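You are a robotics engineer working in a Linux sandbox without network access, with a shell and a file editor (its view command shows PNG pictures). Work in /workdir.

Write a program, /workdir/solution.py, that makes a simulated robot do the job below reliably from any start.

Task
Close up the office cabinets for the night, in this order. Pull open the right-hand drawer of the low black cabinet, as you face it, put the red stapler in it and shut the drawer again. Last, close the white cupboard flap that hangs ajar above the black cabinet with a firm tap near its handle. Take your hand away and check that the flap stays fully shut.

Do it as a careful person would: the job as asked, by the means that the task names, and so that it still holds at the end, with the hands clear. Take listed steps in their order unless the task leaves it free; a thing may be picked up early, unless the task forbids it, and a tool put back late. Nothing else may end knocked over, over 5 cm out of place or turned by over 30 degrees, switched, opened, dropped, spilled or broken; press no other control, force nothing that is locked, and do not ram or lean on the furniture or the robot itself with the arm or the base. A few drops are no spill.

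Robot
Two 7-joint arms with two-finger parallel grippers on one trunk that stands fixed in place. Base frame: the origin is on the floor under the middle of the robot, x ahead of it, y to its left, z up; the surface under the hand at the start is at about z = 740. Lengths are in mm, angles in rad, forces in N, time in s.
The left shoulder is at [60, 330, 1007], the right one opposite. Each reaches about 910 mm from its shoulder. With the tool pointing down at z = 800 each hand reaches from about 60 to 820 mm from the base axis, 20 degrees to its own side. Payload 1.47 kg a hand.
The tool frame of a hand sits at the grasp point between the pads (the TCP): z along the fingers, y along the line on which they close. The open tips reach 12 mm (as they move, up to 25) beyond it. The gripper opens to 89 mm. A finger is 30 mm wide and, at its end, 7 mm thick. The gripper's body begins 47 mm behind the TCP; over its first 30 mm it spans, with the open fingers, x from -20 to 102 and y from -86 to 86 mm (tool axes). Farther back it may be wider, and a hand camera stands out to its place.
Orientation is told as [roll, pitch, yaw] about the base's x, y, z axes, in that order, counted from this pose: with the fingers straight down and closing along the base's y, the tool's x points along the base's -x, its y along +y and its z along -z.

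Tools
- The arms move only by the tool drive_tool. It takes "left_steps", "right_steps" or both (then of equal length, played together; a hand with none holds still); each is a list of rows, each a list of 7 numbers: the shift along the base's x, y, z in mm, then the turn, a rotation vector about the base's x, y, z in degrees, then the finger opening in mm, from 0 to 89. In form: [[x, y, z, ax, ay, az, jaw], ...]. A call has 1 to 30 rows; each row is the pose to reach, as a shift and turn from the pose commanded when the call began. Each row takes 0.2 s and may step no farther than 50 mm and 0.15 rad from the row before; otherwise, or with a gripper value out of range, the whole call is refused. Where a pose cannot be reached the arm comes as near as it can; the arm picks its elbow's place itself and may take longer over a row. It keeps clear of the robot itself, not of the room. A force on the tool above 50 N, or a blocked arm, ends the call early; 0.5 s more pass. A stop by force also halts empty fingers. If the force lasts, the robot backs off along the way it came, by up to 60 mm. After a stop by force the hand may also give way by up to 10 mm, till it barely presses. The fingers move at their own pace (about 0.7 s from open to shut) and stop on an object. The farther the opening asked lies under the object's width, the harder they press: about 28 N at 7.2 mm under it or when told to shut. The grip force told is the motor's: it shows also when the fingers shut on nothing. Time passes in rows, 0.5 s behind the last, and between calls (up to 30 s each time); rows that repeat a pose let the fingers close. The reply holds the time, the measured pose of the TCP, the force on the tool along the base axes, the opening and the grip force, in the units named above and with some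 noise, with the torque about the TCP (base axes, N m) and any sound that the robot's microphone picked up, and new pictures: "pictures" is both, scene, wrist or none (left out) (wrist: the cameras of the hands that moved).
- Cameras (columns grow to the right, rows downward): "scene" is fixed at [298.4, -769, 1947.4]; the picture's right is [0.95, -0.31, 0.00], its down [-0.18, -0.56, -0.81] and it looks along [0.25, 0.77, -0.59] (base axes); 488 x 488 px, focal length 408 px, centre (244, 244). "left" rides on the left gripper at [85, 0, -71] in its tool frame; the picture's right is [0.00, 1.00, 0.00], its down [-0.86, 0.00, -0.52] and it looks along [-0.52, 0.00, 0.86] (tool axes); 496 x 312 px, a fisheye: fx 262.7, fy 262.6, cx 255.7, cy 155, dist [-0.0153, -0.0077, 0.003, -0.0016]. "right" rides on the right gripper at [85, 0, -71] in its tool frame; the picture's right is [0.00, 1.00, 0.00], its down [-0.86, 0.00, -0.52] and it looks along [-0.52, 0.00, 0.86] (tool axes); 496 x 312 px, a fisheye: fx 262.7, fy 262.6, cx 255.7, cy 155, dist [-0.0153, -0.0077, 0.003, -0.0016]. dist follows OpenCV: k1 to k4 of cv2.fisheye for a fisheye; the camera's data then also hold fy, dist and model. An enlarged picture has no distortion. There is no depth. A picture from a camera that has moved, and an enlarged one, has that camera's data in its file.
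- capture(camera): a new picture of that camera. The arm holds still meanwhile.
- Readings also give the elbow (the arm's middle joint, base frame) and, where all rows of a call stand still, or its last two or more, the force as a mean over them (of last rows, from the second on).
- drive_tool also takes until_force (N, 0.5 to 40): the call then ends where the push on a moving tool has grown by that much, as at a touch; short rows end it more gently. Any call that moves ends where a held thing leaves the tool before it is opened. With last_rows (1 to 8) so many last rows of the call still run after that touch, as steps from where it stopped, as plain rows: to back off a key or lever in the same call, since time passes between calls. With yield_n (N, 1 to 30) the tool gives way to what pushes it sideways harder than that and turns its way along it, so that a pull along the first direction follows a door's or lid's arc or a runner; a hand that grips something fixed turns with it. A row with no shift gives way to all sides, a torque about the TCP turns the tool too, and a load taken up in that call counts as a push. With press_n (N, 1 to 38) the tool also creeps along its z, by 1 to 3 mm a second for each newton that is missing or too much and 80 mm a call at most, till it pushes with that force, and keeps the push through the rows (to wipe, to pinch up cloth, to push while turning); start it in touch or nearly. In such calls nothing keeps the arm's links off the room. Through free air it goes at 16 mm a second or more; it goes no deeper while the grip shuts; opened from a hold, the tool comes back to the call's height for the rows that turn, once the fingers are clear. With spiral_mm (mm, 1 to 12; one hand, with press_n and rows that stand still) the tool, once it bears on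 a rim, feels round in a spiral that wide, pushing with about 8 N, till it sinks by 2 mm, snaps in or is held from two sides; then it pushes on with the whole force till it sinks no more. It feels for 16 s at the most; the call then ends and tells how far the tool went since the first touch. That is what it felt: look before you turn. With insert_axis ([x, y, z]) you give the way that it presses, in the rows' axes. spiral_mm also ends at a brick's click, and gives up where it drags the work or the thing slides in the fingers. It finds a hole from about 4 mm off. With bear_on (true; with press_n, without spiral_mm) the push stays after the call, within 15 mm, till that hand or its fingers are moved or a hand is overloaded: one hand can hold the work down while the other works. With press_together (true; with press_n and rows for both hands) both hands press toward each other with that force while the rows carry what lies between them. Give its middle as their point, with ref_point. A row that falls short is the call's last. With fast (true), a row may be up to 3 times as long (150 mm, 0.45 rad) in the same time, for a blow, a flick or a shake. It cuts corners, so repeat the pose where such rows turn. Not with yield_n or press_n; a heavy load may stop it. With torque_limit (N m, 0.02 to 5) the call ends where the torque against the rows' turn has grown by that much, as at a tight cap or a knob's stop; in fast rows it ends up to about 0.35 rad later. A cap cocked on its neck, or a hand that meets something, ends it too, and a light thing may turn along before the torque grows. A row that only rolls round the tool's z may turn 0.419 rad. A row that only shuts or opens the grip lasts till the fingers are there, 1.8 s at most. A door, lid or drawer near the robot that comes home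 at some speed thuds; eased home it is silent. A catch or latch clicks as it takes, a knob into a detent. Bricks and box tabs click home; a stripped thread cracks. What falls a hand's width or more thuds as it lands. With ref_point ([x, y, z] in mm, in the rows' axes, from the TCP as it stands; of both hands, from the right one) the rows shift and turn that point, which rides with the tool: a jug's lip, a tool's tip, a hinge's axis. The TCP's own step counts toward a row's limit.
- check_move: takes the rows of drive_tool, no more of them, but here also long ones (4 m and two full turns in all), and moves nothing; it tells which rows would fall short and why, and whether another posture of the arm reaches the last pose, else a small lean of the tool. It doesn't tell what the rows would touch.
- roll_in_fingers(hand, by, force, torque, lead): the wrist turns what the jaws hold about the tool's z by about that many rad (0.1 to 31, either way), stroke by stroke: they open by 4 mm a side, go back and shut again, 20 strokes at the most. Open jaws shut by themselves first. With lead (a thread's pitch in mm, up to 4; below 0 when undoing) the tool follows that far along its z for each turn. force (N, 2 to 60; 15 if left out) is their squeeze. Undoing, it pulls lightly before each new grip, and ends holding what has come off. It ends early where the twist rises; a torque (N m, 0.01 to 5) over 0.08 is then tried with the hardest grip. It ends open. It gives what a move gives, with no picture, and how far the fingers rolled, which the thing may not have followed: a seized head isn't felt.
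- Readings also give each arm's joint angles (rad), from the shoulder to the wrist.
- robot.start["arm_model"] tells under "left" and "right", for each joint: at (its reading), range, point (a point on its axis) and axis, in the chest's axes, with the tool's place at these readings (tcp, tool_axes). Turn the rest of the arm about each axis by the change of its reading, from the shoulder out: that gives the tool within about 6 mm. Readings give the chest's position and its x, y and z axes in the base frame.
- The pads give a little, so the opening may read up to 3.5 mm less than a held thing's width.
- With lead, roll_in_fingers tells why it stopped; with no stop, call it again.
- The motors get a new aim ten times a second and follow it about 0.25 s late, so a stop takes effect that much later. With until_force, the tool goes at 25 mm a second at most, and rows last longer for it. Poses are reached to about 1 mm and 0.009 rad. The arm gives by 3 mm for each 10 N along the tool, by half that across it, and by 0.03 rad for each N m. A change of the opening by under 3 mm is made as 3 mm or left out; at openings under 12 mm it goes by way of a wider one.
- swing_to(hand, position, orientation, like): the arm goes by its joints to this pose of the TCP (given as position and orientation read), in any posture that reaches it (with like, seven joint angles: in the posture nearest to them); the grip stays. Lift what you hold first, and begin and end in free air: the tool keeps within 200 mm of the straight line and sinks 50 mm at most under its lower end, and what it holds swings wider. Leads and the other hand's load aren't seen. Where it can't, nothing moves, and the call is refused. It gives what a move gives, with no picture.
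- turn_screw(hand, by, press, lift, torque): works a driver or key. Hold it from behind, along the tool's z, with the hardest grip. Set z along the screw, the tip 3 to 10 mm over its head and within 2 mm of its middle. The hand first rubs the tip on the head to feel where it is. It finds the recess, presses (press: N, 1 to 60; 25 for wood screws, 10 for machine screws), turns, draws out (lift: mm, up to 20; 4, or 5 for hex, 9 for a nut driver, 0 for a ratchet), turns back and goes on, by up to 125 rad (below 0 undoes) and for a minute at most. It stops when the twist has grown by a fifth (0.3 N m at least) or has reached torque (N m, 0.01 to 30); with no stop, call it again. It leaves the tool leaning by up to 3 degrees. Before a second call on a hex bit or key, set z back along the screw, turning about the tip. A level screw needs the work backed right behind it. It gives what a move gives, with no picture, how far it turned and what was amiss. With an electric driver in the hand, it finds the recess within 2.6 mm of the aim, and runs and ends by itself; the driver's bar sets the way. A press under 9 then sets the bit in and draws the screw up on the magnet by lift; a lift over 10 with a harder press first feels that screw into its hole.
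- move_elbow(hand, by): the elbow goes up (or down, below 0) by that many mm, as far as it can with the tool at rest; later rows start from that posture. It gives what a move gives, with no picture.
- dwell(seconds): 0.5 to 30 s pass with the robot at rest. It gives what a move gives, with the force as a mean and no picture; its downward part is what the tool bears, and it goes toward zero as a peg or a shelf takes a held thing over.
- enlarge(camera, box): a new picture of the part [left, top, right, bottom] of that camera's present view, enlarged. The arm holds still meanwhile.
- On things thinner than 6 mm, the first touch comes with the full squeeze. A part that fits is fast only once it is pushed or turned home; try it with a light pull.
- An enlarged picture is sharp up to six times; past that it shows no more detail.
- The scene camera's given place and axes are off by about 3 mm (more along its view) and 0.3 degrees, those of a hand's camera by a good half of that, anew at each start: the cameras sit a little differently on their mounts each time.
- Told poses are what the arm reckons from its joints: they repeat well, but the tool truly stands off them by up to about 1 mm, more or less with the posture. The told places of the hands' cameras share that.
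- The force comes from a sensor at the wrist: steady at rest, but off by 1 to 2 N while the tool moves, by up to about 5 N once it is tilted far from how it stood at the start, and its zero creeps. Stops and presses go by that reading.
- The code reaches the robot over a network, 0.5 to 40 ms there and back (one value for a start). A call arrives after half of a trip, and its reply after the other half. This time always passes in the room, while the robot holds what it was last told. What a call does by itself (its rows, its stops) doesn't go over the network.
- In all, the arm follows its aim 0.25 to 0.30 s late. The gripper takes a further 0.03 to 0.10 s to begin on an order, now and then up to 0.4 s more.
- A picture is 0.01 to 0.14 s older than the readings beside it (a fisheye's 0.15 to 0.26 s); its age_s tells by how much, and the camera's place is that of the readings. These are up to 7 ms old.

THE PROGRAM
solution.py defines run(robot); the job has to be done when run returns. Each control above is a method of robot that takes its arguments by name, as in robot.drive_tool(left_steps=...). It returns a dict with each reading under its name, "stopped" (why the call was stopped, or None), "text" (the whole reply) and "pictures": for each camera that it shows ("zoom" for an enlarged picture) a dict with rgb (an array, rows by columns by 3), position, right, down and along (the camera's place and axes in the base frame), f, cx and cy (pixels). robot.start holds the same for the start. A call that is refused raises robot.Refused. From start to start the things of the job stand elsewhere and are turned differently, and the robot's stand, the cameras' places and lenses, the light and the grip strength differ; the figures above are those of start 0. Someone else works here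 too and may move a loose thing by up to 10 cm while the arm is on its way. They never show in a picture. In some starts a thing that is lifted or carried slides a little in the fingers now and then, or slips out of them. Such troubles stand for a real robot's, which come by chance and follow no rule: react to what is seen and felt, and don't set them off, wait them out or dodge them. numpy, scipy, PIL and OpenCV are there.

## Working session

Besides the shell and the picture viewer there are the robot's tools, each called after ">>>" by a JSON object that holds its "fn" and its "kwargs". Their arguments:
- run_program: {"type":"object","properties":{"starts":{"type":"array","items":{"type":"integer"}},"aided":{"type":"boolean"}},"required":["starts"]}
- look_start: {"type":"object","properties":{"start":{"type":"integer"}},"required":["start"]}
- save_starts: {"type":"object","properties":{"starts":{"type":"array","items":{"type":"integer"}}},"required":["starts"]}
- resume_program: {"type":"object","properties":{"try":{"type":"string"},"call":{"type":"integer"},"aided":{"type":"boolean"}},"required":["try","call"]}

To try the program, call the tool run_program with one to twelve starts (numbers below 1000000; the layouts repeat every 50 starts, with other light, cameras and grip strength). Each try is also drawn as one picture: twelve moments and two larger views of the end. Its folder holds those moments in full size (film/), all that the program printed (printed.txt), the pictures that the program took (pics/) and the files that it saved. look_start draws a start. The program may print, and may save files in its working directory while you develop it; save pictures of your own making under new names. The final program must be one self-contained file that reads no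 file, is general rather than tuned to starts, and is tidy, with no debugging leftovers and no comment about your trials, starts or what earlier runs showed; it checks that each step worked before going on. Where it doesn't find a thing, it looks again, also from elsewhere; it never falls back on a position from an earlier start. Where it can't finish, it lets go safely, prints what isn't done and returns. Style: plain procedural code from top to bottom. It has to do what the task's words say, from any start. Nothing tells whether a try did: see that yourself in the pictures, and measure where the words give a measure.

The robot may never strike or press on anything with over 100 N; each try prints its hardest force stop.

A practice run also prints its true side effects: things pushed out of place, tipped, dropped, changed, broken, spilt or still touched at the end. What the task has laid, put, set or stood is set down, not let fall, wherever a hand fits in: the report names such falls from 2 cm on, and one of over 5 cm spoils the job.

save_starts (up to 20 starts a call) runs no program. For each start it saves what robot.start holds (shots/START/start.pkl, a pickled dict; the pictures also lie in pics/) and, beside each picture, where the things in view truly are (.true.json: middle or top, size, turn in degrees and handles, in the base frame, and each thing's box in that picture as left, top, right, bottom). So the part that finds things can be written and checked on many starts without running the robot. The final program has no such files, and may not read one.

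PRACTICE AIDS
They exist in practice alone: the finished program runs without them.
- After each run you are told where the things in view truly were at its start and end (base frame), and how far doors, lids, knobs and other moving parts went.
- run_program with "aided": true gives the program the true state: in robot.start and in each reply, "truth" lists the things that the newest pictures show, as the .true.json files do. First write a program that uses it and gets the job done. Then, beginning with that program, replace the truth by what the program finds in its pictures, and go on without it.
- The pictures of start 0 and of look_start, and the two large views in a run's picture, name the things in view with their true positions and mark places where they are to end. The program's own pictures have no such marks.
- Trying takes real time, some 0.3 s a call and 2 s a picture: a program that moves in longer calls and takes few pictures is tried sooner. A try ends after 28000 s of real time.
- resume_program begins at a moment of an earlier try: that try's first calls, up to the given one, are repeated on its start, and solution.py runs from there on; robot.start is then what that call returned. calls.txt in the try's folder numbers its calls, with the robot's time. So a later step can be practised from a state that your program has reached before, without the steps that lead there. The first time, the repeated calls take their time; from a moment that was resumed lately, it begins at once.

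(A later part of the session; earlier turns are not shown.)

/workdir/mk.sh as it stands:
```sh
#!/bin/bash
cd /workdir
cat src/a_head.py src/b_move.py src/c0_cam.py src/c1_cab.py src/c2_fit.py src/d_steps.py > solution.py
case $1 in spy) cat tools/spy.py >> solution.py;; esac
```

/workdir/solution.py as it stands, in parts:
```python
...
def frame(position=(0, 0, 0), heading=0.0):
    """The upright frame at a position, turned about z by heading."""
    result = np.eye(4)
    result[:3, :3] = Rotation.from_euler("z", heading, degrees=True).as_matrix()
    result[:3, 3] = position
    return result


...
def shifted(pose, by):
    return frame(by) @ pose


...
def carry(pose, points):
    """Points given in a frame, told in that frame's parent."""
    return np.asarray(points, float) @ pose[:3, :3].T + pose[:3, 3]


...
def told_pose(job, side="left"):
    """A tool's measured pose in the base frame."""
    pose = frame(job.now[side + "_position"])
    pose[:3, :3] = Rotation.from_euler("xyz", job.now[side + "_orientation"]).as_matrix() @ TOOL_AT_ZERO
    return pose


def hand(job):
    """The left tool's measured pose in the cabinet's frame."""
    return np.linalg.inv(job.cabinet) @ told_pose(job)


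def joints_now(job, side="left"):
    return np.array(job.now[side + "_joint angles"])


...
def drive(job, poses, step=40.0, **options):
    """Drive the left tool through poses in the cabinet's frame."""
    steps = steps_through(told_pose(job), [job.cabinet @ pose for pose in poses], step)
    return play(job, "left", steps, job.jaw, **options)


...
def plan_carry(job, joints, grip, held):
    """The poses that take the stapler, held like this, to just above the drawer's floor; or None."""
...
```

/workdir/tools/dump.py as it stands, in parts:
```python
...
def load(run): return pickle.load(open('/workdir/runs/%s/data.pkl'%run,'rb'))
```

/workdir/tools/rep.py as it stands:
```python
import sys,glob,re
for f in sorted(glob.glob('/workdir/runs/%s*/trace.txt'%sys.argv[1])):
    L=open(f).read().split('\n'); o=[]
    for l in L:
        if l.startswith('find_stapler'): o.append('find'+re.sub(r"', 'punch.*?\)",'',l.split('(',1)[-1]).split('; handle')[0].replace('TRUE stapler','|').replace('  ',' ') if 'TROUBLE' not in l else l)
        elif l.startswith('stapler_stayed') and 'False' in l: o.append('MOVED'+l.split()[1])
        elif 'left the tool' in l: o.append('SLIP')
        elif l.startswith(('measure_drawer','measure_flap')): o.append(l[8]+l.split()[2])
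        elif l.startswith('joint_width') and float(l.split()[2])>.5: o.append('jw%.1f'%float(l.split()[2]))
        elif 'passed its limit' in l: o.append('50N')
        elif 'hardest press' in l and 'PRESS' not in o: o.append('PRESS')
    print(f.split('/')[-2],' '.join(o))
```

>>> {"fn": "run_program", "kwargs": {"starts": [50,51,52,53,54,56,57,58,60,61,62,63], "aided": true}}

```text
start 50: the program ran to its end; ended at 128 s after 68 calls; force stops 1, the hardest at 50 N; side effects: none; picture: runs/019_start50/film.png
truly, at the start (base frame, mm): right base drawer middle [864.0, 174.0, 841.0], slid to 0.0 (shut 0.0, open 374.0); stapler middle [824.0, 18.0, 971.0], turned 133.0 degrees; right cupboard flap middle [687.0, 285.0, 1580.0], turned to 20.0 degrees (shut 0.0, open 85.0); price list middle [544.0, 375.0, 959.0], turned 39.0 degrees; colour meter middle [442.0, -397.0, 855.0], turned -105.0 degrees; service log middle [283.0, 636.0, 961.0], turned 45.0 degrees; hole punch lever middle [710.0, 252.0, 1013.0], turned to -0.0 degrees (shut 0.0, open 16.0)
truly, at the end (base frame, mm): right base drawer middle [864.0, 174.0, 841.0], slid to -0.0 (shut 0.0, open 374.0); right cupboard flap middle [737.0, 336.0, 1571.0], turned to 0.0 degrees (shut 0.0, open 85.0); mains cable spool middle [417.0, -785.0, 925.0], turned -135.0 degrees
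truly, parts that move: right base drawer slides from 0 (shut) to 374 (open) mm: 0 at the start, 0 to 295.9 on the way, -0 at the end; right cupboard flap turns from 0 (shut) to 85 (open) degrees: 20 at the start, 0 to 20 on the way, 0 at the end; hole punch lever turns from 0 (shut) to 16 (open) degrees: -0 at the start, -0 to -0 on the way, -0 at the end; stapler arm turns from 0 (shut) to 9 (open) degrees: -0 at the start, -0 to 0.5 on the way, -0 at the end; middle base drawer slides from 0 (shut) to 374 (open) mm: 0 at the start, 0 to 0 on the way, 0 at the end; right base door turns from 0 (shut) to 100 (open) degrees: 0 at the start, 0 to 0 on the way, 0 at the end
Done: the stapler is in the shut drawer, and the flap stays shut.

start 51: the program ran to its end; ended at 129 s after 72 calls; force stops 1, the hardest at 50 N; side effects: none; picture: runs/019_start51/film.png
truly, at the start (base frame, mm): right base drawer middle [899.0, 138.0, 841.0], slid to 0.0 (shut 0.0, open 374.0); stapler middle [831.0, 66.0, 971.0], turned -25.0 degrees; right cupboard flap middle [722.0, 250.0, 1580.0], turned to 20.0 degrees (shut 0.0, open 85.0); price list middle [580.0, 339.0, 959.0], turned 39.0 degrees; service log middle [318.0, 601.0, 961.0], turned 45.0 degrees; colour meter middle [477.0, -432.0, 855.0], turned -105.0 degrees
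truly, at the end (base frame, mm): right base drawer middle [899.0, 138.0, 841.0], slid to 0.0 (shut 0.0, open 374.0); right cupboard flap middle [773.0, 300.0, 1571.0], turned to 0.0 degrees (shut 0.0, open 85.0)
truly, parts that move: right base drawer slides from 0 (shut) to 374 (open) mm: 0 at the start, 0 to 296.3 on the way, 0 at the end; right cupboard flap turns from 0 (shut) to 85 (open) degrees: 20 at the start, -0 to 20 on the way, 0 at the end; stapler arm turns from 0 (shut) to 9 (open) degrees: -0 at the start, -0 to 0.6 on the way, -0 at the end; hole punch lever turns from 0 (shut) to 16 (open) degrees: -0 at the start, -0 to -0 on the way, -0 at the end; right base door turns from 0 (shut) to 100 (open) degrees: 0 at the start, 0 to 0 on the way, 0 at the end; middle base drawer slides from 0 (shut) to 374 (open) mm: 0 at the start, 0 to 0 on the way, 0 at the end
Done: the stapler is in the shut drawer, and the flap stays shut.

start 52: the program ran to its end; ended at 137 s after 80 calls; force stops 0; side effects: none; picture: runs/019_start52/film.png
truly, at the start (base frame, mm): right base drawer middle [864.0, 174.0, 841.0], slid to 0.0 (shut 0.0, open 374.0); stapler middle [850.0, 146.0, 971.0], turned -47.0 degrees; right cupboard flap middle [687.0, 285.0, 1580.0], turned to 20.0 degrees (shut 0.0, open 85.0); price list middle [544.0, 375.0, 959.0], turned 39.0 degrees; colour meter middle [442.0, -397.0, 855.0], turned -105.0 degrees; service log middle [283.0, 636.0, 961.0], turned 45.0 degrees; hole punch lever middle [710.0, 252.0, 1013.0], turned to -0.0 degrees (shut 0.0, open 16.0)
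truly, at the end (base frame, mm): right base drawer middle [864.0, 174.0, 841.0], slid to -0.0 (shut 0.0, open 374.0); right cupboard flap middle [737.0, 336.0, 1571.0], turned to 0.0 degrees (shut 0.0, open 85.0); mains cable spool middle [417.0, -785.0, 925.0], turned -135.0 degrees
truly, parts that move: right base drawer slides from 0 (shut) to 374 (open) mm: 0 at the start, 0 to 297.7 on the way, -0 at the end; right cupboard flap turns from 0 (shut) to 85 (open) degrees: 20 at the start, 0 to 20 on the way, 0 at the end; hole punch lever turns from 0 (shut) to 16 (open) degrees: -0 at the start, -0 to -0 on the way, -0 at the end; stapler arm turns from 0 (shut) to 9 (open) degrees: -0 at the start, -0 to 4.9 on the way, -0 at the end; middle base drawer slides from 0 (shut) to 374 (open) mm: 0 at the start, 0 to 0 on the way, 0 at the end; right base door turns from 0 (shut) to 100 (open) degrees: 0 at the start, 0 to 0 on the way, 0 at the end
Done: the stapler is in the shut drawer, and the flap stays shut.

start 53: the program ran to its end; ended at 139 s after 76 calls; force stops 0; side effects: none; picture: runs/019_start53/film.png
truly, at the start (base frame, mm): right base drawer middle [899.0, 138.0, 841.0], slid to 0.0 (shut 0.0, open 374.0); stapler middle [882.0, 43.0, 971.0], turned 168.0 degrees; right cupboard flap middle [722.0, 250.0, 1580.0], turned to 20.0 degrees (shut 0.0, open 85.0); price list middle [580.0, 339.0, 959.0], turned 39.0 degrees; service log middle [318.0, 601.0, 961.0], turned 45.0 degrees; colour meter middle [477.0, -432.0, 855.0], turned -105.0 degrees
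truly, at the end (base frame, mm): right base drawer middle [899.0, 138.0, 841.0], slid to 0.0 (shut 0.0, open 374.0); right cupboard flap middle [773.0, 300.0, 1571.0], turned to 0.0 degrees (shut 0.0, open 85.0)
truly, parts that move: right base drawer slides from 0 (shut) to 374 (open) mm: 0 at the start, 0 to 296 on the way, 0 at the end; right cupboard flap turns from 0 (shut) to 85 (open) degrees: 20 at the start, 0 to 20 on the way, 0 at the end; hole punch lever turns from 0 (shut) to 16 (open) degrees: -0 at the start, -0 to -0 on the way, -0 at the end; stapler arm turns from 0 (shut) to 9 (open) degrees: -0 at the start, -0 to -0 on the way, -0 at the end; middle base drawer slides from 0 (shut) to 374 (open) mm: 0 at the start, 0 to 0 on the way, 0 at the end; right base door turns from 0 (shut) to 100 (open) degrees: 0 at the start, 0 to 0 on the way, 0 at the end
Done: the stapler is in the shut drawer, and the flap stays shut.

start 54: the program ran to its end; ended at 127 s after 71 calls; force stops 1, the hardest at 50 N; side effects: none; picture: runs/019_start54/film.png
truly, at the start (base frame, mm): right base drawer middle [828.0, 138.0, 841.0], slid to 0.0 (shut 0.0, open 374.0); stapler middle [730.0, 37.0, 971.0], turned -41.0 degrees; right cupboard flap middle [652.0, 250.0, 1580.0], turned to 20.0 degrees (shut 0.0, open 85.0); price list middle [509.0, 339.0, 959.0], turned 39.0 degrees; service log middle [247.0, 601.0, 961.0], turned 45.0 degrees; colour meter middle [407.0, -432.0, 855.0], turned -105.0 degrees; grants binder middle [594.0, 608.0, 1112.0], turned -45.0 degrees; leases binder middle [547.0, 655.0, 1112.0], turned -45.0 degrees; hole punch lever middle [674.0, 217.0, 1013.0], turned to -0.0 degrees (shut 0.0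, open 16.0); travel binder middle [501.0, 701.0, 1112.0], turned -45.0 degrees; middle base drawer middle [516.0, 451.0, 841.0], slid to 0.0 (shut 0.0, open 374.0)
truly, at the end (base frame, mm): right base drawer middle [828.0, 138.0, 841.0], slid to 0.0 (shut 0.0, open 374.0); right cupboard flap middle [702.0, 300.0, 1571.0], turned to 0.0 degrees (shut 0.0, open 85.0); colour meter middle [407.0, -432.0, 855.0], turned -105.0 degrees; mains cable spool middle [382.0, -820.0, 925.0], turned -135.0 degrees
truly, parts that move: right base drawer slides from 0 (shut) to 374 (open) mm: 0 at the start, 0 to 297 on the way, 0 at the end; right cupboard flap turns from 0 (shut) to 85 (open) degrees: 20 at the start, 0 to 20 on the way, 0 at the end; hole punch lever turns from 0 (shut) to 16 (open) degrees: -0 at the start, -0 to -0 on the way, -0 at the end; middle base drawer slides from 0 (shut) to 374 (open) mm: 0 at the start, 0 to 0 on the way, 0 at the end; stapler arm turns from 0 (shut) to 9 (open) degrees: -0 at the start, -0 to 0.1 on the way, -0 at the end; right base door turns from 0 (shut) to 100 (open) degrees: 0 at the start, 0 to 0 on the way, 0 at the end
Done: the stapler is in the shut drawer, and the flap stays shut.

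start 56: the program ran to its end; ended at 150 s after 87 calls; force stops 1, the hardest at 50 N; side effects: none; picture: runs/019_start56/film.png
truly, at the start (base frame, mm): right base drawer middle [864.0, 174.0, 841.0], slid to 0.0 (shut 0.0, open 374.0); stapler middle [843.0, 143.0, 971.0], turned 14.0 degrees; right cupboard flap middle [687.0, 285.0, 1580.0], turned to 20.0 degrees (shut 0.0, open 85.0); price list middle [544.0, 375.0, 959.0], turned 39.0 degrees; colour meter middle [442.0, -397.0, 855.0], turned -105.0 degrees; service log middle [283.0, 636.0, 961.0], turned 45.0 degrees; hole punch lever middle [710.0, 252.0, 1013.0], turned to -0.0 degrees (shut 0.0, open 16.0)
truly, at the end (base frame, mm): right base drawer middle [864.0, 174.0, 841.0], slid to 0.0 (shut 0.0, open 374.0); right cupboard flap middle [737.0, 336.0, 1571.0], turned to 0.0 degrees (shut 0.0, open 85.0); mains cable spool middle [417.0, -785.0, 925.0], turned -135.0 degrees
truly, parts that move: right base drawer slides from 0 (shut) to 374 (open) mm: 0 at the start, 0 to 297 on the way, 0 at the end; right cupboard flap turns from 0 (shut) to 85 (open) degrees: 20 at the start, 0 to 20 on the way, 0 at the end; hole punch lever turns from 0 (shut) to 16 (open) degrees: -0 at the start, -0 to -0 on the way, -0 at the end; stapler arm turns from 0 (shut) to 9 (open) degrees: -0 at the start, -0 to 0.6 on the way, -0 at the end; middle base drawer slides from 0 (shut) to 374 (open) mm: 0 at the start, 0 to 0 on the way, 0 at the end; right base door turns from 0 (shut) to 100 (open) degrees: 0 at the start, 0 to 0 on the way, 0 at the end
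Done: the stapler is in the shut drawer, and the flap stays shut.

start 57: the program ran to its end; ended at 119 s after 60 calls; force stops 0; side effects: none; picture: runs/019_start57/film.png
truly, at the start (base frame, mm): right base drawer middle [899.0, 138.0, 841.0], slid to 0.0 (shut 0.0, open 374.0); stapler middle [851.0, 21.0, 971.0], turned 68.0 degrees; right cupboard flap middle [722.0, 250.0, 1580.0], turned to 20.0 degrees (shut 0.0, open 85.0); price list middle [580.0, 339.0, 959.0], turned 39.0 degrees; service log middle [318.0, 601.0, 961.0], turned 45.0 degrees; colour meter middle [477.0, -432.0, 855.0], turned -105.0 degrees
truly, at the end (base frame, mm): right base drawer middle [899.0, 138.0, 841.0], slid to 0.0 (shut 0.0, open 374.0); right cupboard flap middle [773.0, 300.0, 1571.0], turned to 0.1 degrees (shut 0.0, open 85.0)
truly, parts that move: right base drawer slides from 0 (shut) to 374 (open) mm: 0 at the start, 0 to 296.7 on the way, 0 at the end; right cupboard flap turns from 0 (shut) to 85 (open) degrees: 20 at the start, 0.1 to 20 on the way, 0.1 at the end; stapler arm turns from 0 (shut) to 9 (open) degrees: -0 at the start, -0 to -0 on the way, -0 at the end; hole punch lever turns from 0 (shut) to 16 (open) degrees: -0 at the start, -0 to -0 on the way, -0 at the end; middle base drawer slides from 0 (shut) to 374 (open) mm: 0 at the start, 0 to 0 on the way, 0 at the end; right base door turns from 0 (shut) to 100 (open) degrees: 0 at the start, 0 to 0 on the way, 0 at the end
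Done: the stapler is in the shut drawer, and the flap stays shut.

start 58: the program ran to its end; ended at 116 s after 62 calls; force stops 1, the hardest at 50 N; side effects: none; picture: runs/019_start58/film.png
truly, at the start (base frame, mm): right base drawer middle [864.0, 174.0, 841.0], slid to 0.0 (shut 0.0, open 374.0); stapler middle [822.0, 45.0, 971.0], turned -176.0 degrees; right cupboard flap middle [687.0, 285.0, 1580.0], turned to 20.0 degrees (shut 0.0, open 85.0); price list middle [544.0, 375.0, 959.0], turned 39.0 degrees; colour meter middle [442.0, -397.0, 855.0], turned -105.0 degrees; service log middle [283.0, 636.0, 961.0], turned 45.0 degrees; hole punch lever middle [710.0, 252.0, 1013.0], turned to -0.0 degrees (shut 0.0, open 16.0)
truly, at the end (base frame, mm): right base drawer middle [864.0, 174.0, 841.0], slid to -0.0 (shut 0.0, open 374.0); right cupboard flap middle [737.0, 336.0, 1571.0], turned to 0.0 degrees (shut 0.0, open 85.0); mains cable spool middle [417.0, -785.0, 925.0], turned -135.0 degrees
truly, parts that move: right base drawer slides from 0 (shut) to 374 (open) mm: 0 at the start, 0 to 296.8 on the way, -0 at the end; right cupboard flap turns from 0 (shut) to 85 (open) degrees: 20 at the start, -0 to 20 on the way, 0 at the end; hole punch lever turns from 0 (shut) to 16 (open) degrees: -0 at the start, -0 to -0 on the way, -0 at the end; stapler arm turns from 0 (shut) to 9 (open) degrees: -0 at the start, -0 to 0.1 on the way, -0 at the end; middle base drawer slides from 0 (shut) to 374 (open) mm: 0 at the start, 0 to 0 on the way, 0 at the end; right base door turns from 0 (shut) to 100 (open) degrees: 0 at the start, 0 to 0 on the way, 0 at the end
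Done: the stapler is in the shut drawer, and the flap stays shut.

start 60: the program ran to its end; ended at 51 s after 26 calls; force stops 0; side effects: none; picture: runs/019_start60/film.png
truly, at the start (base frame, mm): right base drawer middle [864.0, 174.0, 841.0], slid to 0.0 (shut 0.0, open 374.0); stapler middle [841.0, 83.0, 971.0], turned 91.0 degrees; right cupboard flap middle [687.0, 285.0, 1580.0], turned to 20.0 degrees (shut 0.0, open 85.0); price list middle [544.0, 375.0, 959.0], turned 39.0 degrees; colour meter middle [442.0, -397.0, 855.0], turned -105.0 degrees; service log middle [283.0, 636.0, 961.0], turned 45.0 degrees; hole punch lever middle [710.0, 252.0, 1013.0], turned to -0.0 degrees (shut 0.0, open 16.0)
truly, at the end (base frame, mm): right base drawer middle [655.0, -35.0, 841.0], slid to 295.7 (shut 0.0, open 374.0); stapler middle [841.0, 83.0, 971.0], turned 91.0 degrees; inside of the right base drawer top [700.0, 10.0, 812.0], turned -45.0 degrees; right cupboard flap middle [687.0, 285.0, 1580.0], turned to 20.0 degrees (shut 0.0, open 85.0); hole punch lever middle [710.0, 252.0, 1013.0], turned to -0.0 degrees (shut 0.0, open 16.0); stapler arm middle [841.0, 84.0, 996.0], turned to -0.0 degrees (shut 0.0, open 9.0); hole punch middle [714.0, 262.0, 974.0], turned -25.0 degrees; sealed deionised water bottle middle [962.0, 0.0, 1110.0], turned -75.0 degrees; receipts box middle [936.0, 366.0, 1006.0], turned -45.0 degrees; sealed deionised water bottle middle [1011.0, -66.0, 1110.0], turned -65.0 degrees; archive binder middle [817.0, 484.0, 1049.0], turned -45.0 degrees; price list middle [544.0, 375.0, 959.0], turned 39.0 degrees; pencil middle [857.0, 11.0, 816.0], turned 38.0 degrees; sealed deionised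 water bottle middle [1078.0, -116.0, 1110.0], turned -55.0 degrees; mains cable spool middle [417.0, -785.0, 925.0], turned -135.0 degrees
truly, parts that move: right base drawer slides from 0 (shut) to 374 (open) mm: 0 at the start, 0 to 295.7 on the way, 295.7 at the end; right cupboard flap turns from 0 (shut) to 85 (open) degrees: 20 at the start, 20 to 20 on the way, 20 at the end; hole punch lever turns from 0 (shut) to 16 (open) degrees: -0 at the start, -0 to -0 on the way, -0 at the end; stapler arm turns from 0 (shut) to 9 (open) degrees: -0 at the start, -0 to -0 on the way, -0 at the end; middle base drawer slides from 0 (shut) to 374 (open) mm: 0 at the start, 0 to 0 on the way, 0 at the end; right base door turns from 0 (shut) to 100 (open) degrees: 0 at the start, 0 to 0 on the way, 0 at the end
Stopped: there is no clear way for the arm. Not done: put the stapler in the drawer, shut the drawer, tap the flap shut.

start 61: the program ran to its end; ended at 121 s after 67 calls; force stops 1, the hardest at 50 N; side effects: none; picture: runs/019_start61/film.png
truly, at the start (base frame, mm): right base drawer middle [828.0, 138.0, 841.0], slid to 0.0 (shut 0.0, open 374.0); stapler middle [804.0, 42.0, 971.0], turned 7.0 degrees; right cupboard flap middle [652.0, 250.0, 1580.0], turned to 20.0 degrees (shut 0.0, open 85.0); price list middle [509.0, 339.0, 959.0], turned 39.0 degrees; service log middle [247.0, 601.0, 961.0], turned 45.0 degrees; colour meter middle [407.0, -432.0, 855.0], turned -105.0 degrees; grants binder middle [594.0, 608.0, 1112.0], turned -45.0 degrees; leases binder middle [547.0, 655.0, 1112.0], turned -45.0 degrees; hole punch lever middle [674.0, 217.0, 1013.0], turned to -0.0 degrees (shut 0.0, open 16.0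); travel binder middle [501.0, 701.0, 1112.0], turned -45.0 degrees; middle base drawer middle [516.0, 451.0, 841.0], slid to 0.0 (shut 0.0, open 374.0)
truly, at the end (base frame, mm): right base drawer middle [828.0, 138.0, 841.0], slid to 0.0 (shut 0.0, open 374.0); right cupboard flap middle [702.0, 300.0, 1571.0], turned to 0.0 degrees (shut 0.0, open 85.0); colour meter middle [407.0, -432.0, 855.0], turned -105.0 degrees; mains cable spool middle [382.0, -820.0, 925.0], turned -135.0 degrees
truly, parts that move: right base drawer slides from 0 (shut) to 374 (open) mm: 0 at the start, 0 to 298.1 on the way, 0 at the end; right cupboard flap turns from 0 (shut) to 85 (open) degrees: 20 at the start, -0 to 20 on the way, 0 at the end; hole punch lever turns from 0 (shut) to 16 (open) degrees: -0 at the start, -0 to -0 on the way, -0 at the end; middle base drawer slides from 0 (shut) to 374 (open) mm: 0 at the start, 0 to 0 on the way, 0 at the end; stapler arm turns from 0 (shut) to 9 (open) degrees: -0 at the start, -0 to 0.2 on the way, -0 at the end; right base door turns from 0 (shut) to 100 (open) degrees: 0 at the start, 0 to 0 on the way, 0 at the end
Done: the stapler is in the shut drawer, and the flap stays shut.

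start 62: the program ran to its end; ended at 127 s after 66 calls; force stops 0; side effects: none; picture: runs/019_start62/film.png
truly, at the start (base frame, mm): right base drawer middle [864.0, 174.0, 841.0], slid to 0.0 (shut 0.0, open 374.0); stapler middle [841.0, 66.0, 971.0], turned 66.0 degrees; right cupboard flap middle [687.0, 285.0, 1580.0], turned to 20.0 degrees (shut 0.0, open 85.0); price list middle [544.0, 375.0, 959.0], turned 39.0 degrees; colour meter middle [442.0, -397.0, 855.0], turned -105.0 degrees; service log middle [283.0, 636.0, 961.0], turned 45.0 degrees; hole punch lever middle [710.0, 252.0, 1013.0], turned to -0.0 degrees (shut 0.0, open 16.0)
truly, at the end (base frame, mm): right base drawer middle [864.0, 174.0, 841.0], slid to -0.0 (shut 0.0, open 374.0); right cupboard flap middle [737.0, 336.0, 1571.0], turned to -0.0 degrees (shut 0.0, open 85.0); mains cable spool middle [417.0, -785.0, 925.0], turned -135.0 degrees
truly, parts that move: right base drawer slides from 0 (shut) to 374 (open) mm: 0 at the start, 0 to 295.9 on the way, -0 at the end; right cupboard flap turns from 0 (shut) to 85 (open) degrees: 20 at the start, -0 to 20 on the way, -0 at the end; hole punch lever turns from 0 (shut) to 16 (open) degrees: -0 at the start, -0 to -0 on the way, -0 at the end; stapler arm turns from 0 (shut) to 9 (open) degrees: -0 at the start, -0 to 2.1 on the way, -0 at the end; middle base drawer slides from 0 (shut) to 374 (open) mm: 0 at the start, 0 to 0 on the way, 0 at the end; right base door turns from 0 (shut) to 100 (open) degrees: 0 at the start, 0 to 0 on the way, 0 at the end
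Done: the stapler is in the shut drawer, and the flap stays shut.

start 63: the program ran to its end; ended at 130 s after 72 calls; force stops 0; side effects: none; picture: runs/019_start63/film.png
truly, at the start (base frame, mm): right base drawer middle [438.0, 734.0, 841.0], slid to 0.0 (shut 0.0, open 374.0); stapler middle [438.0, 740.0, 971.0], turned -2.0 degrees; right cupboard flap middle [234.0, 688.0, 1580.0], turned to 20.0 degrees (shut 0.0, open 85.0); hole punch lever middle [274.0, 680.0, 1013.0], turned to -0.0 degrees (shut 0.0, open 16.0)
truly, at the end (base frame, mm): right base drawer middle [438.0, 734.0, 841.0], slid to 0.0 (shut 0.0, open 374.0); right cupboard flap middle [234.0, 759.0, 1571.0], turned to 0.0 degrees (shut 0.0, open 85.0)
truly, parts that move: right base drawer slides from 0 (shut) to 374 (open) mm: 0 at the start, 0 to 298.6 on the way, 0 at the end; right cupboard flap turns from 0 (shut) to 85 (open) degrees: 20 at the start, 0 to 20 on the way, 0 at the end; hole punch lever turns from 0 (shut) to 16 (open) degrees: -0 at the start, -0 to -0 on the way, -0 at the end; stapler arm turns from 0 (shut) to 9 (open) degrees: -0 at the start, -0 to 0.4 on the way, -0 at the end; middle base drawer slides from 0 (shut) to 374 (open) mm: 0 at the start, 0 to 0 on the way, 0 at the end; right base door turns from 0 (shut) to 100 (open) degrees: 0 at the start, 0 to 0 on the way, 0 at the end
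Done: the stapler is in the shut drawer, and the flap stays shut.
```

```bash
cd /workdir; python3 tools/rep.py 019
```

```text
019_start50 d296.4 find'[ 83. 70. 955.] h177 r0 | [ 82. 65. 955.] h178 r0 tilt 0 find'[  6. -103. 812.] h177 r0 | [  6. -105. 812.] h177 r0 tilt 0 d0.0 f19.5 50N f18.75 jw2.5 f0.0
019_start51 d296.4 find'[ 4. 106. 955.] h19 r0 | [ 1. 108. 955.] h19 r0 tilt 0 find'[ -1. -103. 812.] h20 r0 | [ -4. -102. 812.] h20 r0 tilt 0 d0.0 f18.5 jw0.9 jw1.1 f28.0 50N jw2.6 f0.0
019_start52 d297.2 find'[ 11. 176. 955.] h-1 r0 | [ 14. 175. 955.] h-2 r0 tilt 0 SLIP find'[ 8. 103. 974.] h3 r90 | [ 12. 84. 954.] h3 r0 tilt 91 find'[ 1. -99. 831.] h2 r90 | [  2. -119. 811.] h1 r0 tilt 91 d0.0 f20.25 jw2.7 f0.0
019_start53 d295.6 find'[ 55. 124. 955.] h-148 r0 | [ 60. 125. 955.] h-148 r0 tilt 0 find'[ -0. -102. 812.] h-148 r0 | [  2. -104. 812.] h-148 r0 tilt 0 d22.3 d0.4 f19.0 f1.0 jw2.2 f0.0
019_start54 d296.7 find'[ 4. 64. 955.] h3 r0 | [ 3. 65. 955.] h3 r0 tilt 0 find'[ -0. -106. 812.] h3 r0 | [  0. -107. 812.] h3 r0 tilt 0 d0.5 f18.5 jw1.0 jw1.6 f27.5 50N jw3.0 f0.0
019_start56 d296.7 find'[ 8. 168. 955.] h58 r0 | [ 8. 172. 955.] h59 r0 tilt 0 find'[ 10. 168. 955.] h59 r0 | [ 9. 172. 955.] h59 r0 tilt 0 find'[ -3. -107. 812.] h59 r0 | [ -3. -105. 812.] h59 r0 tilt 0 d0.0 f19.75 50N f19.0 jw3.1 f0.0
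019_start57 d297.9 find'[ 48. 89. 955.] h113 r0 | [ 49. 88. 955.] h113 r0 tilt 0 SLIP find'[ 25. -113. 831.] h-93 r-90 | [ 37. -110. 811.] h72 r0 tilt 91 d0.6 f19.5 jw2.6 f0.0
019_start58 d296.6 find'[ 59. 86. 955.] h-131 r0 | [ 59. 87. 955.] h-131 r0 tilt 0 find'[  1. -107. 812.] h-130 r0 | [  1. -107. 812.] h-131 r0 tilt 0 d0.2 f20.25 50N jw2.6 f0.0
019_start60 d296.5 find'[ 46. 128. 955.] h-28 r0 | [ 46. 124. 955.] h136 r0 tilt 0 MOVED#3 find_stapler TROUBLE there is no clear way for the arm
019_start61 d298.7 find'[ 51. 119. 955.] h51 r0 | [ 52. 121. 955.] h52 r0 tilt 0 find'[ -1. -107. 812.] h51 r0 | [  1. -107. 812.] h52 r0 tilt 0 d0.0 f19.5 jw1.0 f1.0 50N jw2.7 f0.0
019_start62 d294.6 find'[ 61. 111. 955.] h110 r0 | [ 63. 115. 955.] h110 r0 tilt 0 SLIP find'[ 31. -104. 831.] h-59 r-90 | [ 41. -93. 811.] h107 r0 tilt 91 d0.0 f18.5 f1.0 jw2.5 f0.0
019_start63 d297.8 find'[ -4. 209. 955.] h-1 r0 | [ -3. 215. 955.] h-2 r0 tilt 0 MOVED#4 find'[-15. 185. 955.] h-10 r0 | [-15. 190. 955.] h-12 r0 tilt 0 SLIP find'[ 19. -57. 831.] h-149 r90 | [ 11. -39. 811.] h45 r0 tilt 91 d0.2 f19.75 jw2.7 f0.0
```

```bash
cd /workdir; for s in 52 57 62 63; do echo == $s; grep -B5 -m1 "left the tool" runs/019_start$s/trace.txt | cut -c1-250 | sed 's/; handle.*//; s/ q \[[^]]*\]//'; done; echo; sed -n '/^find_stapler/,$p' runs/019_start60/trace.txt | cut -c1-200| sed 's/; handle.*//'
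```

```text
== 52
   play l t52 n1 [  11.  175. 1006.] miss 1 F [0.1 0.2 0.3] T [-0.04  0.07 -0.01] w 80.1 {'until_force': 4}  
stapler_stayed #5 True [ 14. 176. 955.] h-2 r0 TRUE stapler [ 14. 175. 955.] h-2 r0 tilt 0
   play l t54 n3 [  11.  174. 1007.] miss 0 F [ 0.  -0.1  0.3] T [-0.01  0.02  0.01] w 36.4   
stapler_stayed #6 True [ 15. 178. 955.] h-3 r0 TRUE stapler [ 14. 175. 955.] h-2 r0 tilt 0
   play l t56 n1 [  11.  175. 1027.] miss 2 F [-0.4 -0.1 -2.3] T [-0.03 -0.01  0.02] w 36.4   
   play l t58 n12 [   5.   57. 1030.] miss 167 F [-0.1  0.1  0.2] T [-0.03  0.04  0.  ] w 0.0  stopped in row 6 (left hand): the held thing left the tool; the commanded pose is now the measured o 
== 57
stapler_stayed #5 True [ 49.  85. 955.] h112 r0 TRUE stapler [ 49.  88. 955.] h113 r0 tilt 0
   play l t58 n3 [  42.   83. 1010.] miss 0 F [-1.5 -0.1  0.2] T [-0.03  0.18 -0.06] w 38.1   
stapler_stayed #6 True [ 51.  86. 955.] h113 r0 TRUE stapler [ 50.  89. 955.] h114 r0 tilt 1
   play l t60 n1 [  42.   83. 1032.] miss 1 F [ 0.   0.1 -2.4] T [-0.04  0.05 -0.02] w 38.1   
   play l t63 n8 [  -9. -104. 1031.] miss 1 F [-0.3  0.4 -2.4] T [-0.06  0.05 -0.04] w 35.3   
   play l t64 n5 [  -8. -105.  920.] miss 13 F [-0.4  0.1 -0.1] T [-0.05 -0.01 -0.02] w 0.0  stopped in row 5 (left hand): the held thing left the tool; the commanded pose is now the measured o 
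== 62
stapler_stayed #5 True [ 61. 114. 955.] h109 r0 TRUE stapler [ 63. 115. 955.] h110 r0 tilt 0
   play l t56 n3 [  55.  113. 1011.] miss 1 F [ 0.3 -3.8  4.4] T [-0.21  0.19 -0.06] w 35.2   
stapler_stayed #6 True [ 61. 113. 955.] h110 r0 TRUE stapler [ 64. 115. 955.] h112 r0 tilt 4
   play l t58 n1 [  56.  113. 1034.] miss 2 F [ 0.9  0.2 -3.1] T [0.01 0.05 0.  ] w 35.2   
   play l t62 n10 [  -6. -105. 1032.] miss 1 F [ 0.6  0.1 -2.8] T [0.   0.04 0.01] w 34.8   
   play l t64 n5 [  -6. -105.  908.] miss 0 F [ 0.5  0.2 -0.5] T [0.01 0.03 0.  ] w 0.4  stopped in row 5 (left hand): the held thing left the tool; the commanded pose is now the measured o 
== 63
   play l t73 n1 [ -19.  185. 1008.] miss 0 F [ 0.3  0.2 -0.2] T [-0.01  0.04 -0.02] w 79.7 {'until_force': 4}  
stapler_stayed #8 True [-16. 187. 955.] h-11 r0 TRUE stapler [-15. 190. 955.] h-12 r0 tilt 0
   play l t76 n3 [ -19.  185. 1010.] miss 2 F [-0.4  2.6  1.8] T [ 0.04  0.08 -0.01] w 36.3   
stapler_stayed #9 True [-16. 186. 955.] h-11 r0 TRUE stapler [-15. 190. 955.] h-12 r0 tilt 1
   play l t78 n1 [ -18.  184. 1031.] miss 2 F [ 1.  -0.1 -1.6] T [0.01 0.15 0.  ] w 36.3   
   play l t81 n12 [  -3. -106. 1032.] miss 1 F [0.2 0.5 0. ] T [-0.06  0.05 -0.04] w 0.0  stopped in row 12 (left hand): the held thing left the tool; the commanded pose is now the measured  ['heard: thud']

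find_stapler #2  ('[ 46. 128. 955.] h-28 r0', 'punch', '[-172.  164.  955.] h20 r0') TRUE stapler [ 46. 124. 955.] h136 r0 tilt 0
   play l t46 n11 [  -7.  130. 1080.] miss 1 F [ 0.1 -0.  -0.8] T [-0.04 -0.06 -0.01] w 79.5 q [ 0.2  0.7  0.   1.   0.5  0.9 -1.5]   
stapler_stayed #3 False [ 46. 128. 955.] h-28 r0 TRUE stapler [ 46. 124. 955.] h136 r0 tilt 0
   play l t48 n3 [  -7.  129. 1080.] miss 0 F [ 0.2 -0.1 -0.6] T [-0.02 -0.05 -0.01] w 79.5 q [ 0.2  0.7  0.   1.   0.5  0.9 -1.5]   
   play l t50 n3 [ -54.  131. 1152.] miss 0 F [ 0.3 -0.  -0.1] T [ 0.   -0.02 -0.01] w 79.5 q [ 0.1  0.5  0.   1.1  0.5  1.  -1.5]   
find_stapler TROUBLE there is no clear way for the arm
   play l t51 n3 [ -54.  131. 1152.] miss 1 F [ 0.4  0.1 -0.4] T [-0.01 -0.02 -0.01] w 79.5 q [ 0.1  0.5  0.   1.1  0.5  1.  -1.5]   
```

```bash
cd /workdir; sed -n 26,40p runs/019_start57/calls.txt; cat > tools/resume.py <<'E'

def resumed(robot,run,index,jaw):
    d=pickle.load(open('/workdir/runs/%s/data.pkl'%run,'rb'))[index]
    return SimpleNamespace(robot=robot,now=robot.start,arms=pickle.load(open('/workdir/tmp/arms.pkl','rb')),jaw=jaw,posture=None,cabinet=d['cabinet'],drawer_out=d['out'],flap_angle=20.,stapler=d['stapler'],punch=frame((-168,162,955),20))
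def inhand(job,tag=''):
    r=job.robot.capture(camera='left'); T={t['name']:t for t in r['truth']}; DATA.append(dict(tag=tag,pic=r['pictures']['left'],truth=r['truth'],cabinet=job.cabinet,now={k:v for k,v in job.now.items() if k not in('pictures','arm_model')}))
    t=T.get('stapler'); print(tag,'t%.1f'%job.now['t'],'w',job.now['left_grip_width'],'gf',job.now['left_gripper_force'],t and (carry(np.linalg.inv(told_pose(job)),t['centre']).round(1),t['tilt']),(job.now['stopped'] or '')[:60])
def run(robot):
    try: experiment(robot)
    finally: pickle.dump(DATA,open('data.pkl','wb'))
E
cat > tmp/e8.py <<'E'
def experiment(robot):
    job=resumed(robot,'019_start57',6,0.)
    inhand(job,'start')
    way=plan_carry(job,joints_now(job),hand(job),job.stapler)
    drive(job,way[:1],25.); inhand(job,'lift')
    for k in range(3): job.now=robot.dwell(seconds=3); inhand(job,'wait')
    for k in range(4):
        drive(job,[shifted(way[0],(-20,-15,10))],25.); drive(job,way[:1],25.); inhand(job,'wiggle')
    drive(job,way[1:2],25.); inhand(job,'over')
    drive(job,way[2:],25.); inhand(job,'down')
E
./mk.sh spy; cat tools/resume.py tmp/e8.py >> solution.py
```

```text
26 53.0 s capture
27 55.0 s drive_tool
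28 56.0 s dwell
29 56.0 s capture
30 57.7 s drive_tool
31 58.7 s dwell
32 58.7 s capture
33 60.4 s drive_tool
34 62.6 s drive_tool
35 64.1 s drive_tool
36 66.7 s drive_tool
37 67.8 s drive_tool
38 71.8 s drive_tool
39 74.0 s swing_to
40 74.7 s drive_tool
```

>>> {"fn": "resume_program", "kwargs": {"try": "019_start57", "call": 32, "aided": true}}

```text
start 57: the program ran to its end; ended at 83 s after 25 calls; force stops 0; side effects: stapler arm is still touched; picture: runs/020_start57/film.png
truly, at the start (base frame, mm): right base drawer middle [899.0, 138.0, 841.0], slid to 0.0 (shut 0.0, open 374.0); stapler middle [851.0, 21.0, 971.0], turned 68.0 degrees; right cupboard flap middle [722.0, 250.0, 1580.0], turned to 20.0 degrees (shut 0.0, open 85.0); price list middle [580.0, 339.0, 959.0], turned 39.0 degrees; service log middle [318.0, 601.0, 961.0], turned 45.0 degrees; colour meter middle [477.0, -432.0, 855.0], turned -105.0 degrees
truly, at the end (base frame, mm): right base drawer middle [689.0, -71.0, 841.0], slid to 296.7 (shut 0.0, open 374.0); stapler middle [687.0, -87.0, 865.0], turned 42.0 degrees; right cupboard flap middle [722.0, 250.0, 1580.0], turned to 20.0 degrees (shut 0.0, open 85.0); stapler arm middle [686.0, -85.0, 890.0], turned to -0.0 degrees (shut 0.0, open 9.0); pencil middle [891.0, -25.0, 816.0], turned 38.0 degrees; hole punch lever middle [745.0, 217.0, 1013.0], turned to -0.0 degrees (shut 0.0, open 16.0); hole punch middle [750.0, 226.0, 974.0], turned -25.0 degrees; sealed deionised water bottle middle [997.0, -35.0, 1110.0], turned -75.0 degrees; colour meter middle [477.0, -432.0, 855.0], turned -105.0 degrees; sealed deionised water bottle middle [1047.0, -102.0, 1110.0], turned -65.0 degrees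; price list middle [580.0, 339.0, 959.0], turned 39.0 degrees
truly, parts that move: right base drawer slides from 0 (shut) to 374 (open) mm: 0 at the start, 0 to 296.7 on the way, 296.7 at the end; right cupboard flap turns from 0 (shut) to 85 (open) degrees: 20 at the start, 20 to 20 on the way, 20 at the end; stapler arm turns from 0 (shut) to 9 (open) degrees: -0 at the start, -0 to -0 on the way, -0 at the end; hole punch lever turns from 0 (shut) to 16 (open) degrees: -0 at the start, -0 to -0 on the way, -0 at the end; middle base drawer slides from 0 (shut) to 374 (open) mm: 0 at the start, 0 to 0 on the way, 0 at the end; right base door turns from 0 (shut) to 100 (open) degrees: 0 at the start, 0 to 0 on the way, 0 at the end
start t58.7 w 38.1 gf 27.5 (array([-4.3, 18. , 35.5]), 1) 
lift t59.6 w 38.1 gf 28.0 (array([-4. , 17.1, 35.5]), 2) 
wait t63.1 w 35.3 gf 27.4 (array([-3.3, 17.2, 40.5]), 9) 
wait t66.7 w 35.3 gf 27.3 (array([-3.3, 17.1, 40.4]), 9) 
wait t70.2 w 35.3 gf 27.7 (array([-3.3, 17.1, 40.4]), 9) 
wiggle t72.2 w 34.7 gf 27.0 (array([-3.1, 17.4, 41. ]), 9) 
wiggle t74.4 w 34.7 gf 27.3 (array([-3.6, 17. , 40.8]), 9) 
wiggle t76.6 w 34.7 gf 26.9 (array([-3.2, 17.3, 40.9]), 9) 
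wiggle t78.6 w 34.7 gf 27.0 (array([-3.4, 17.3, 41.1]), 9) 
over t80.8 w 33.9 gf 25.5 (array([-5.1, 18.3, 40.5]), 6) 
down t82.6 w 33.9 gf 25.6 (array([-4.2, 17.8, 40.4]), 6)
```

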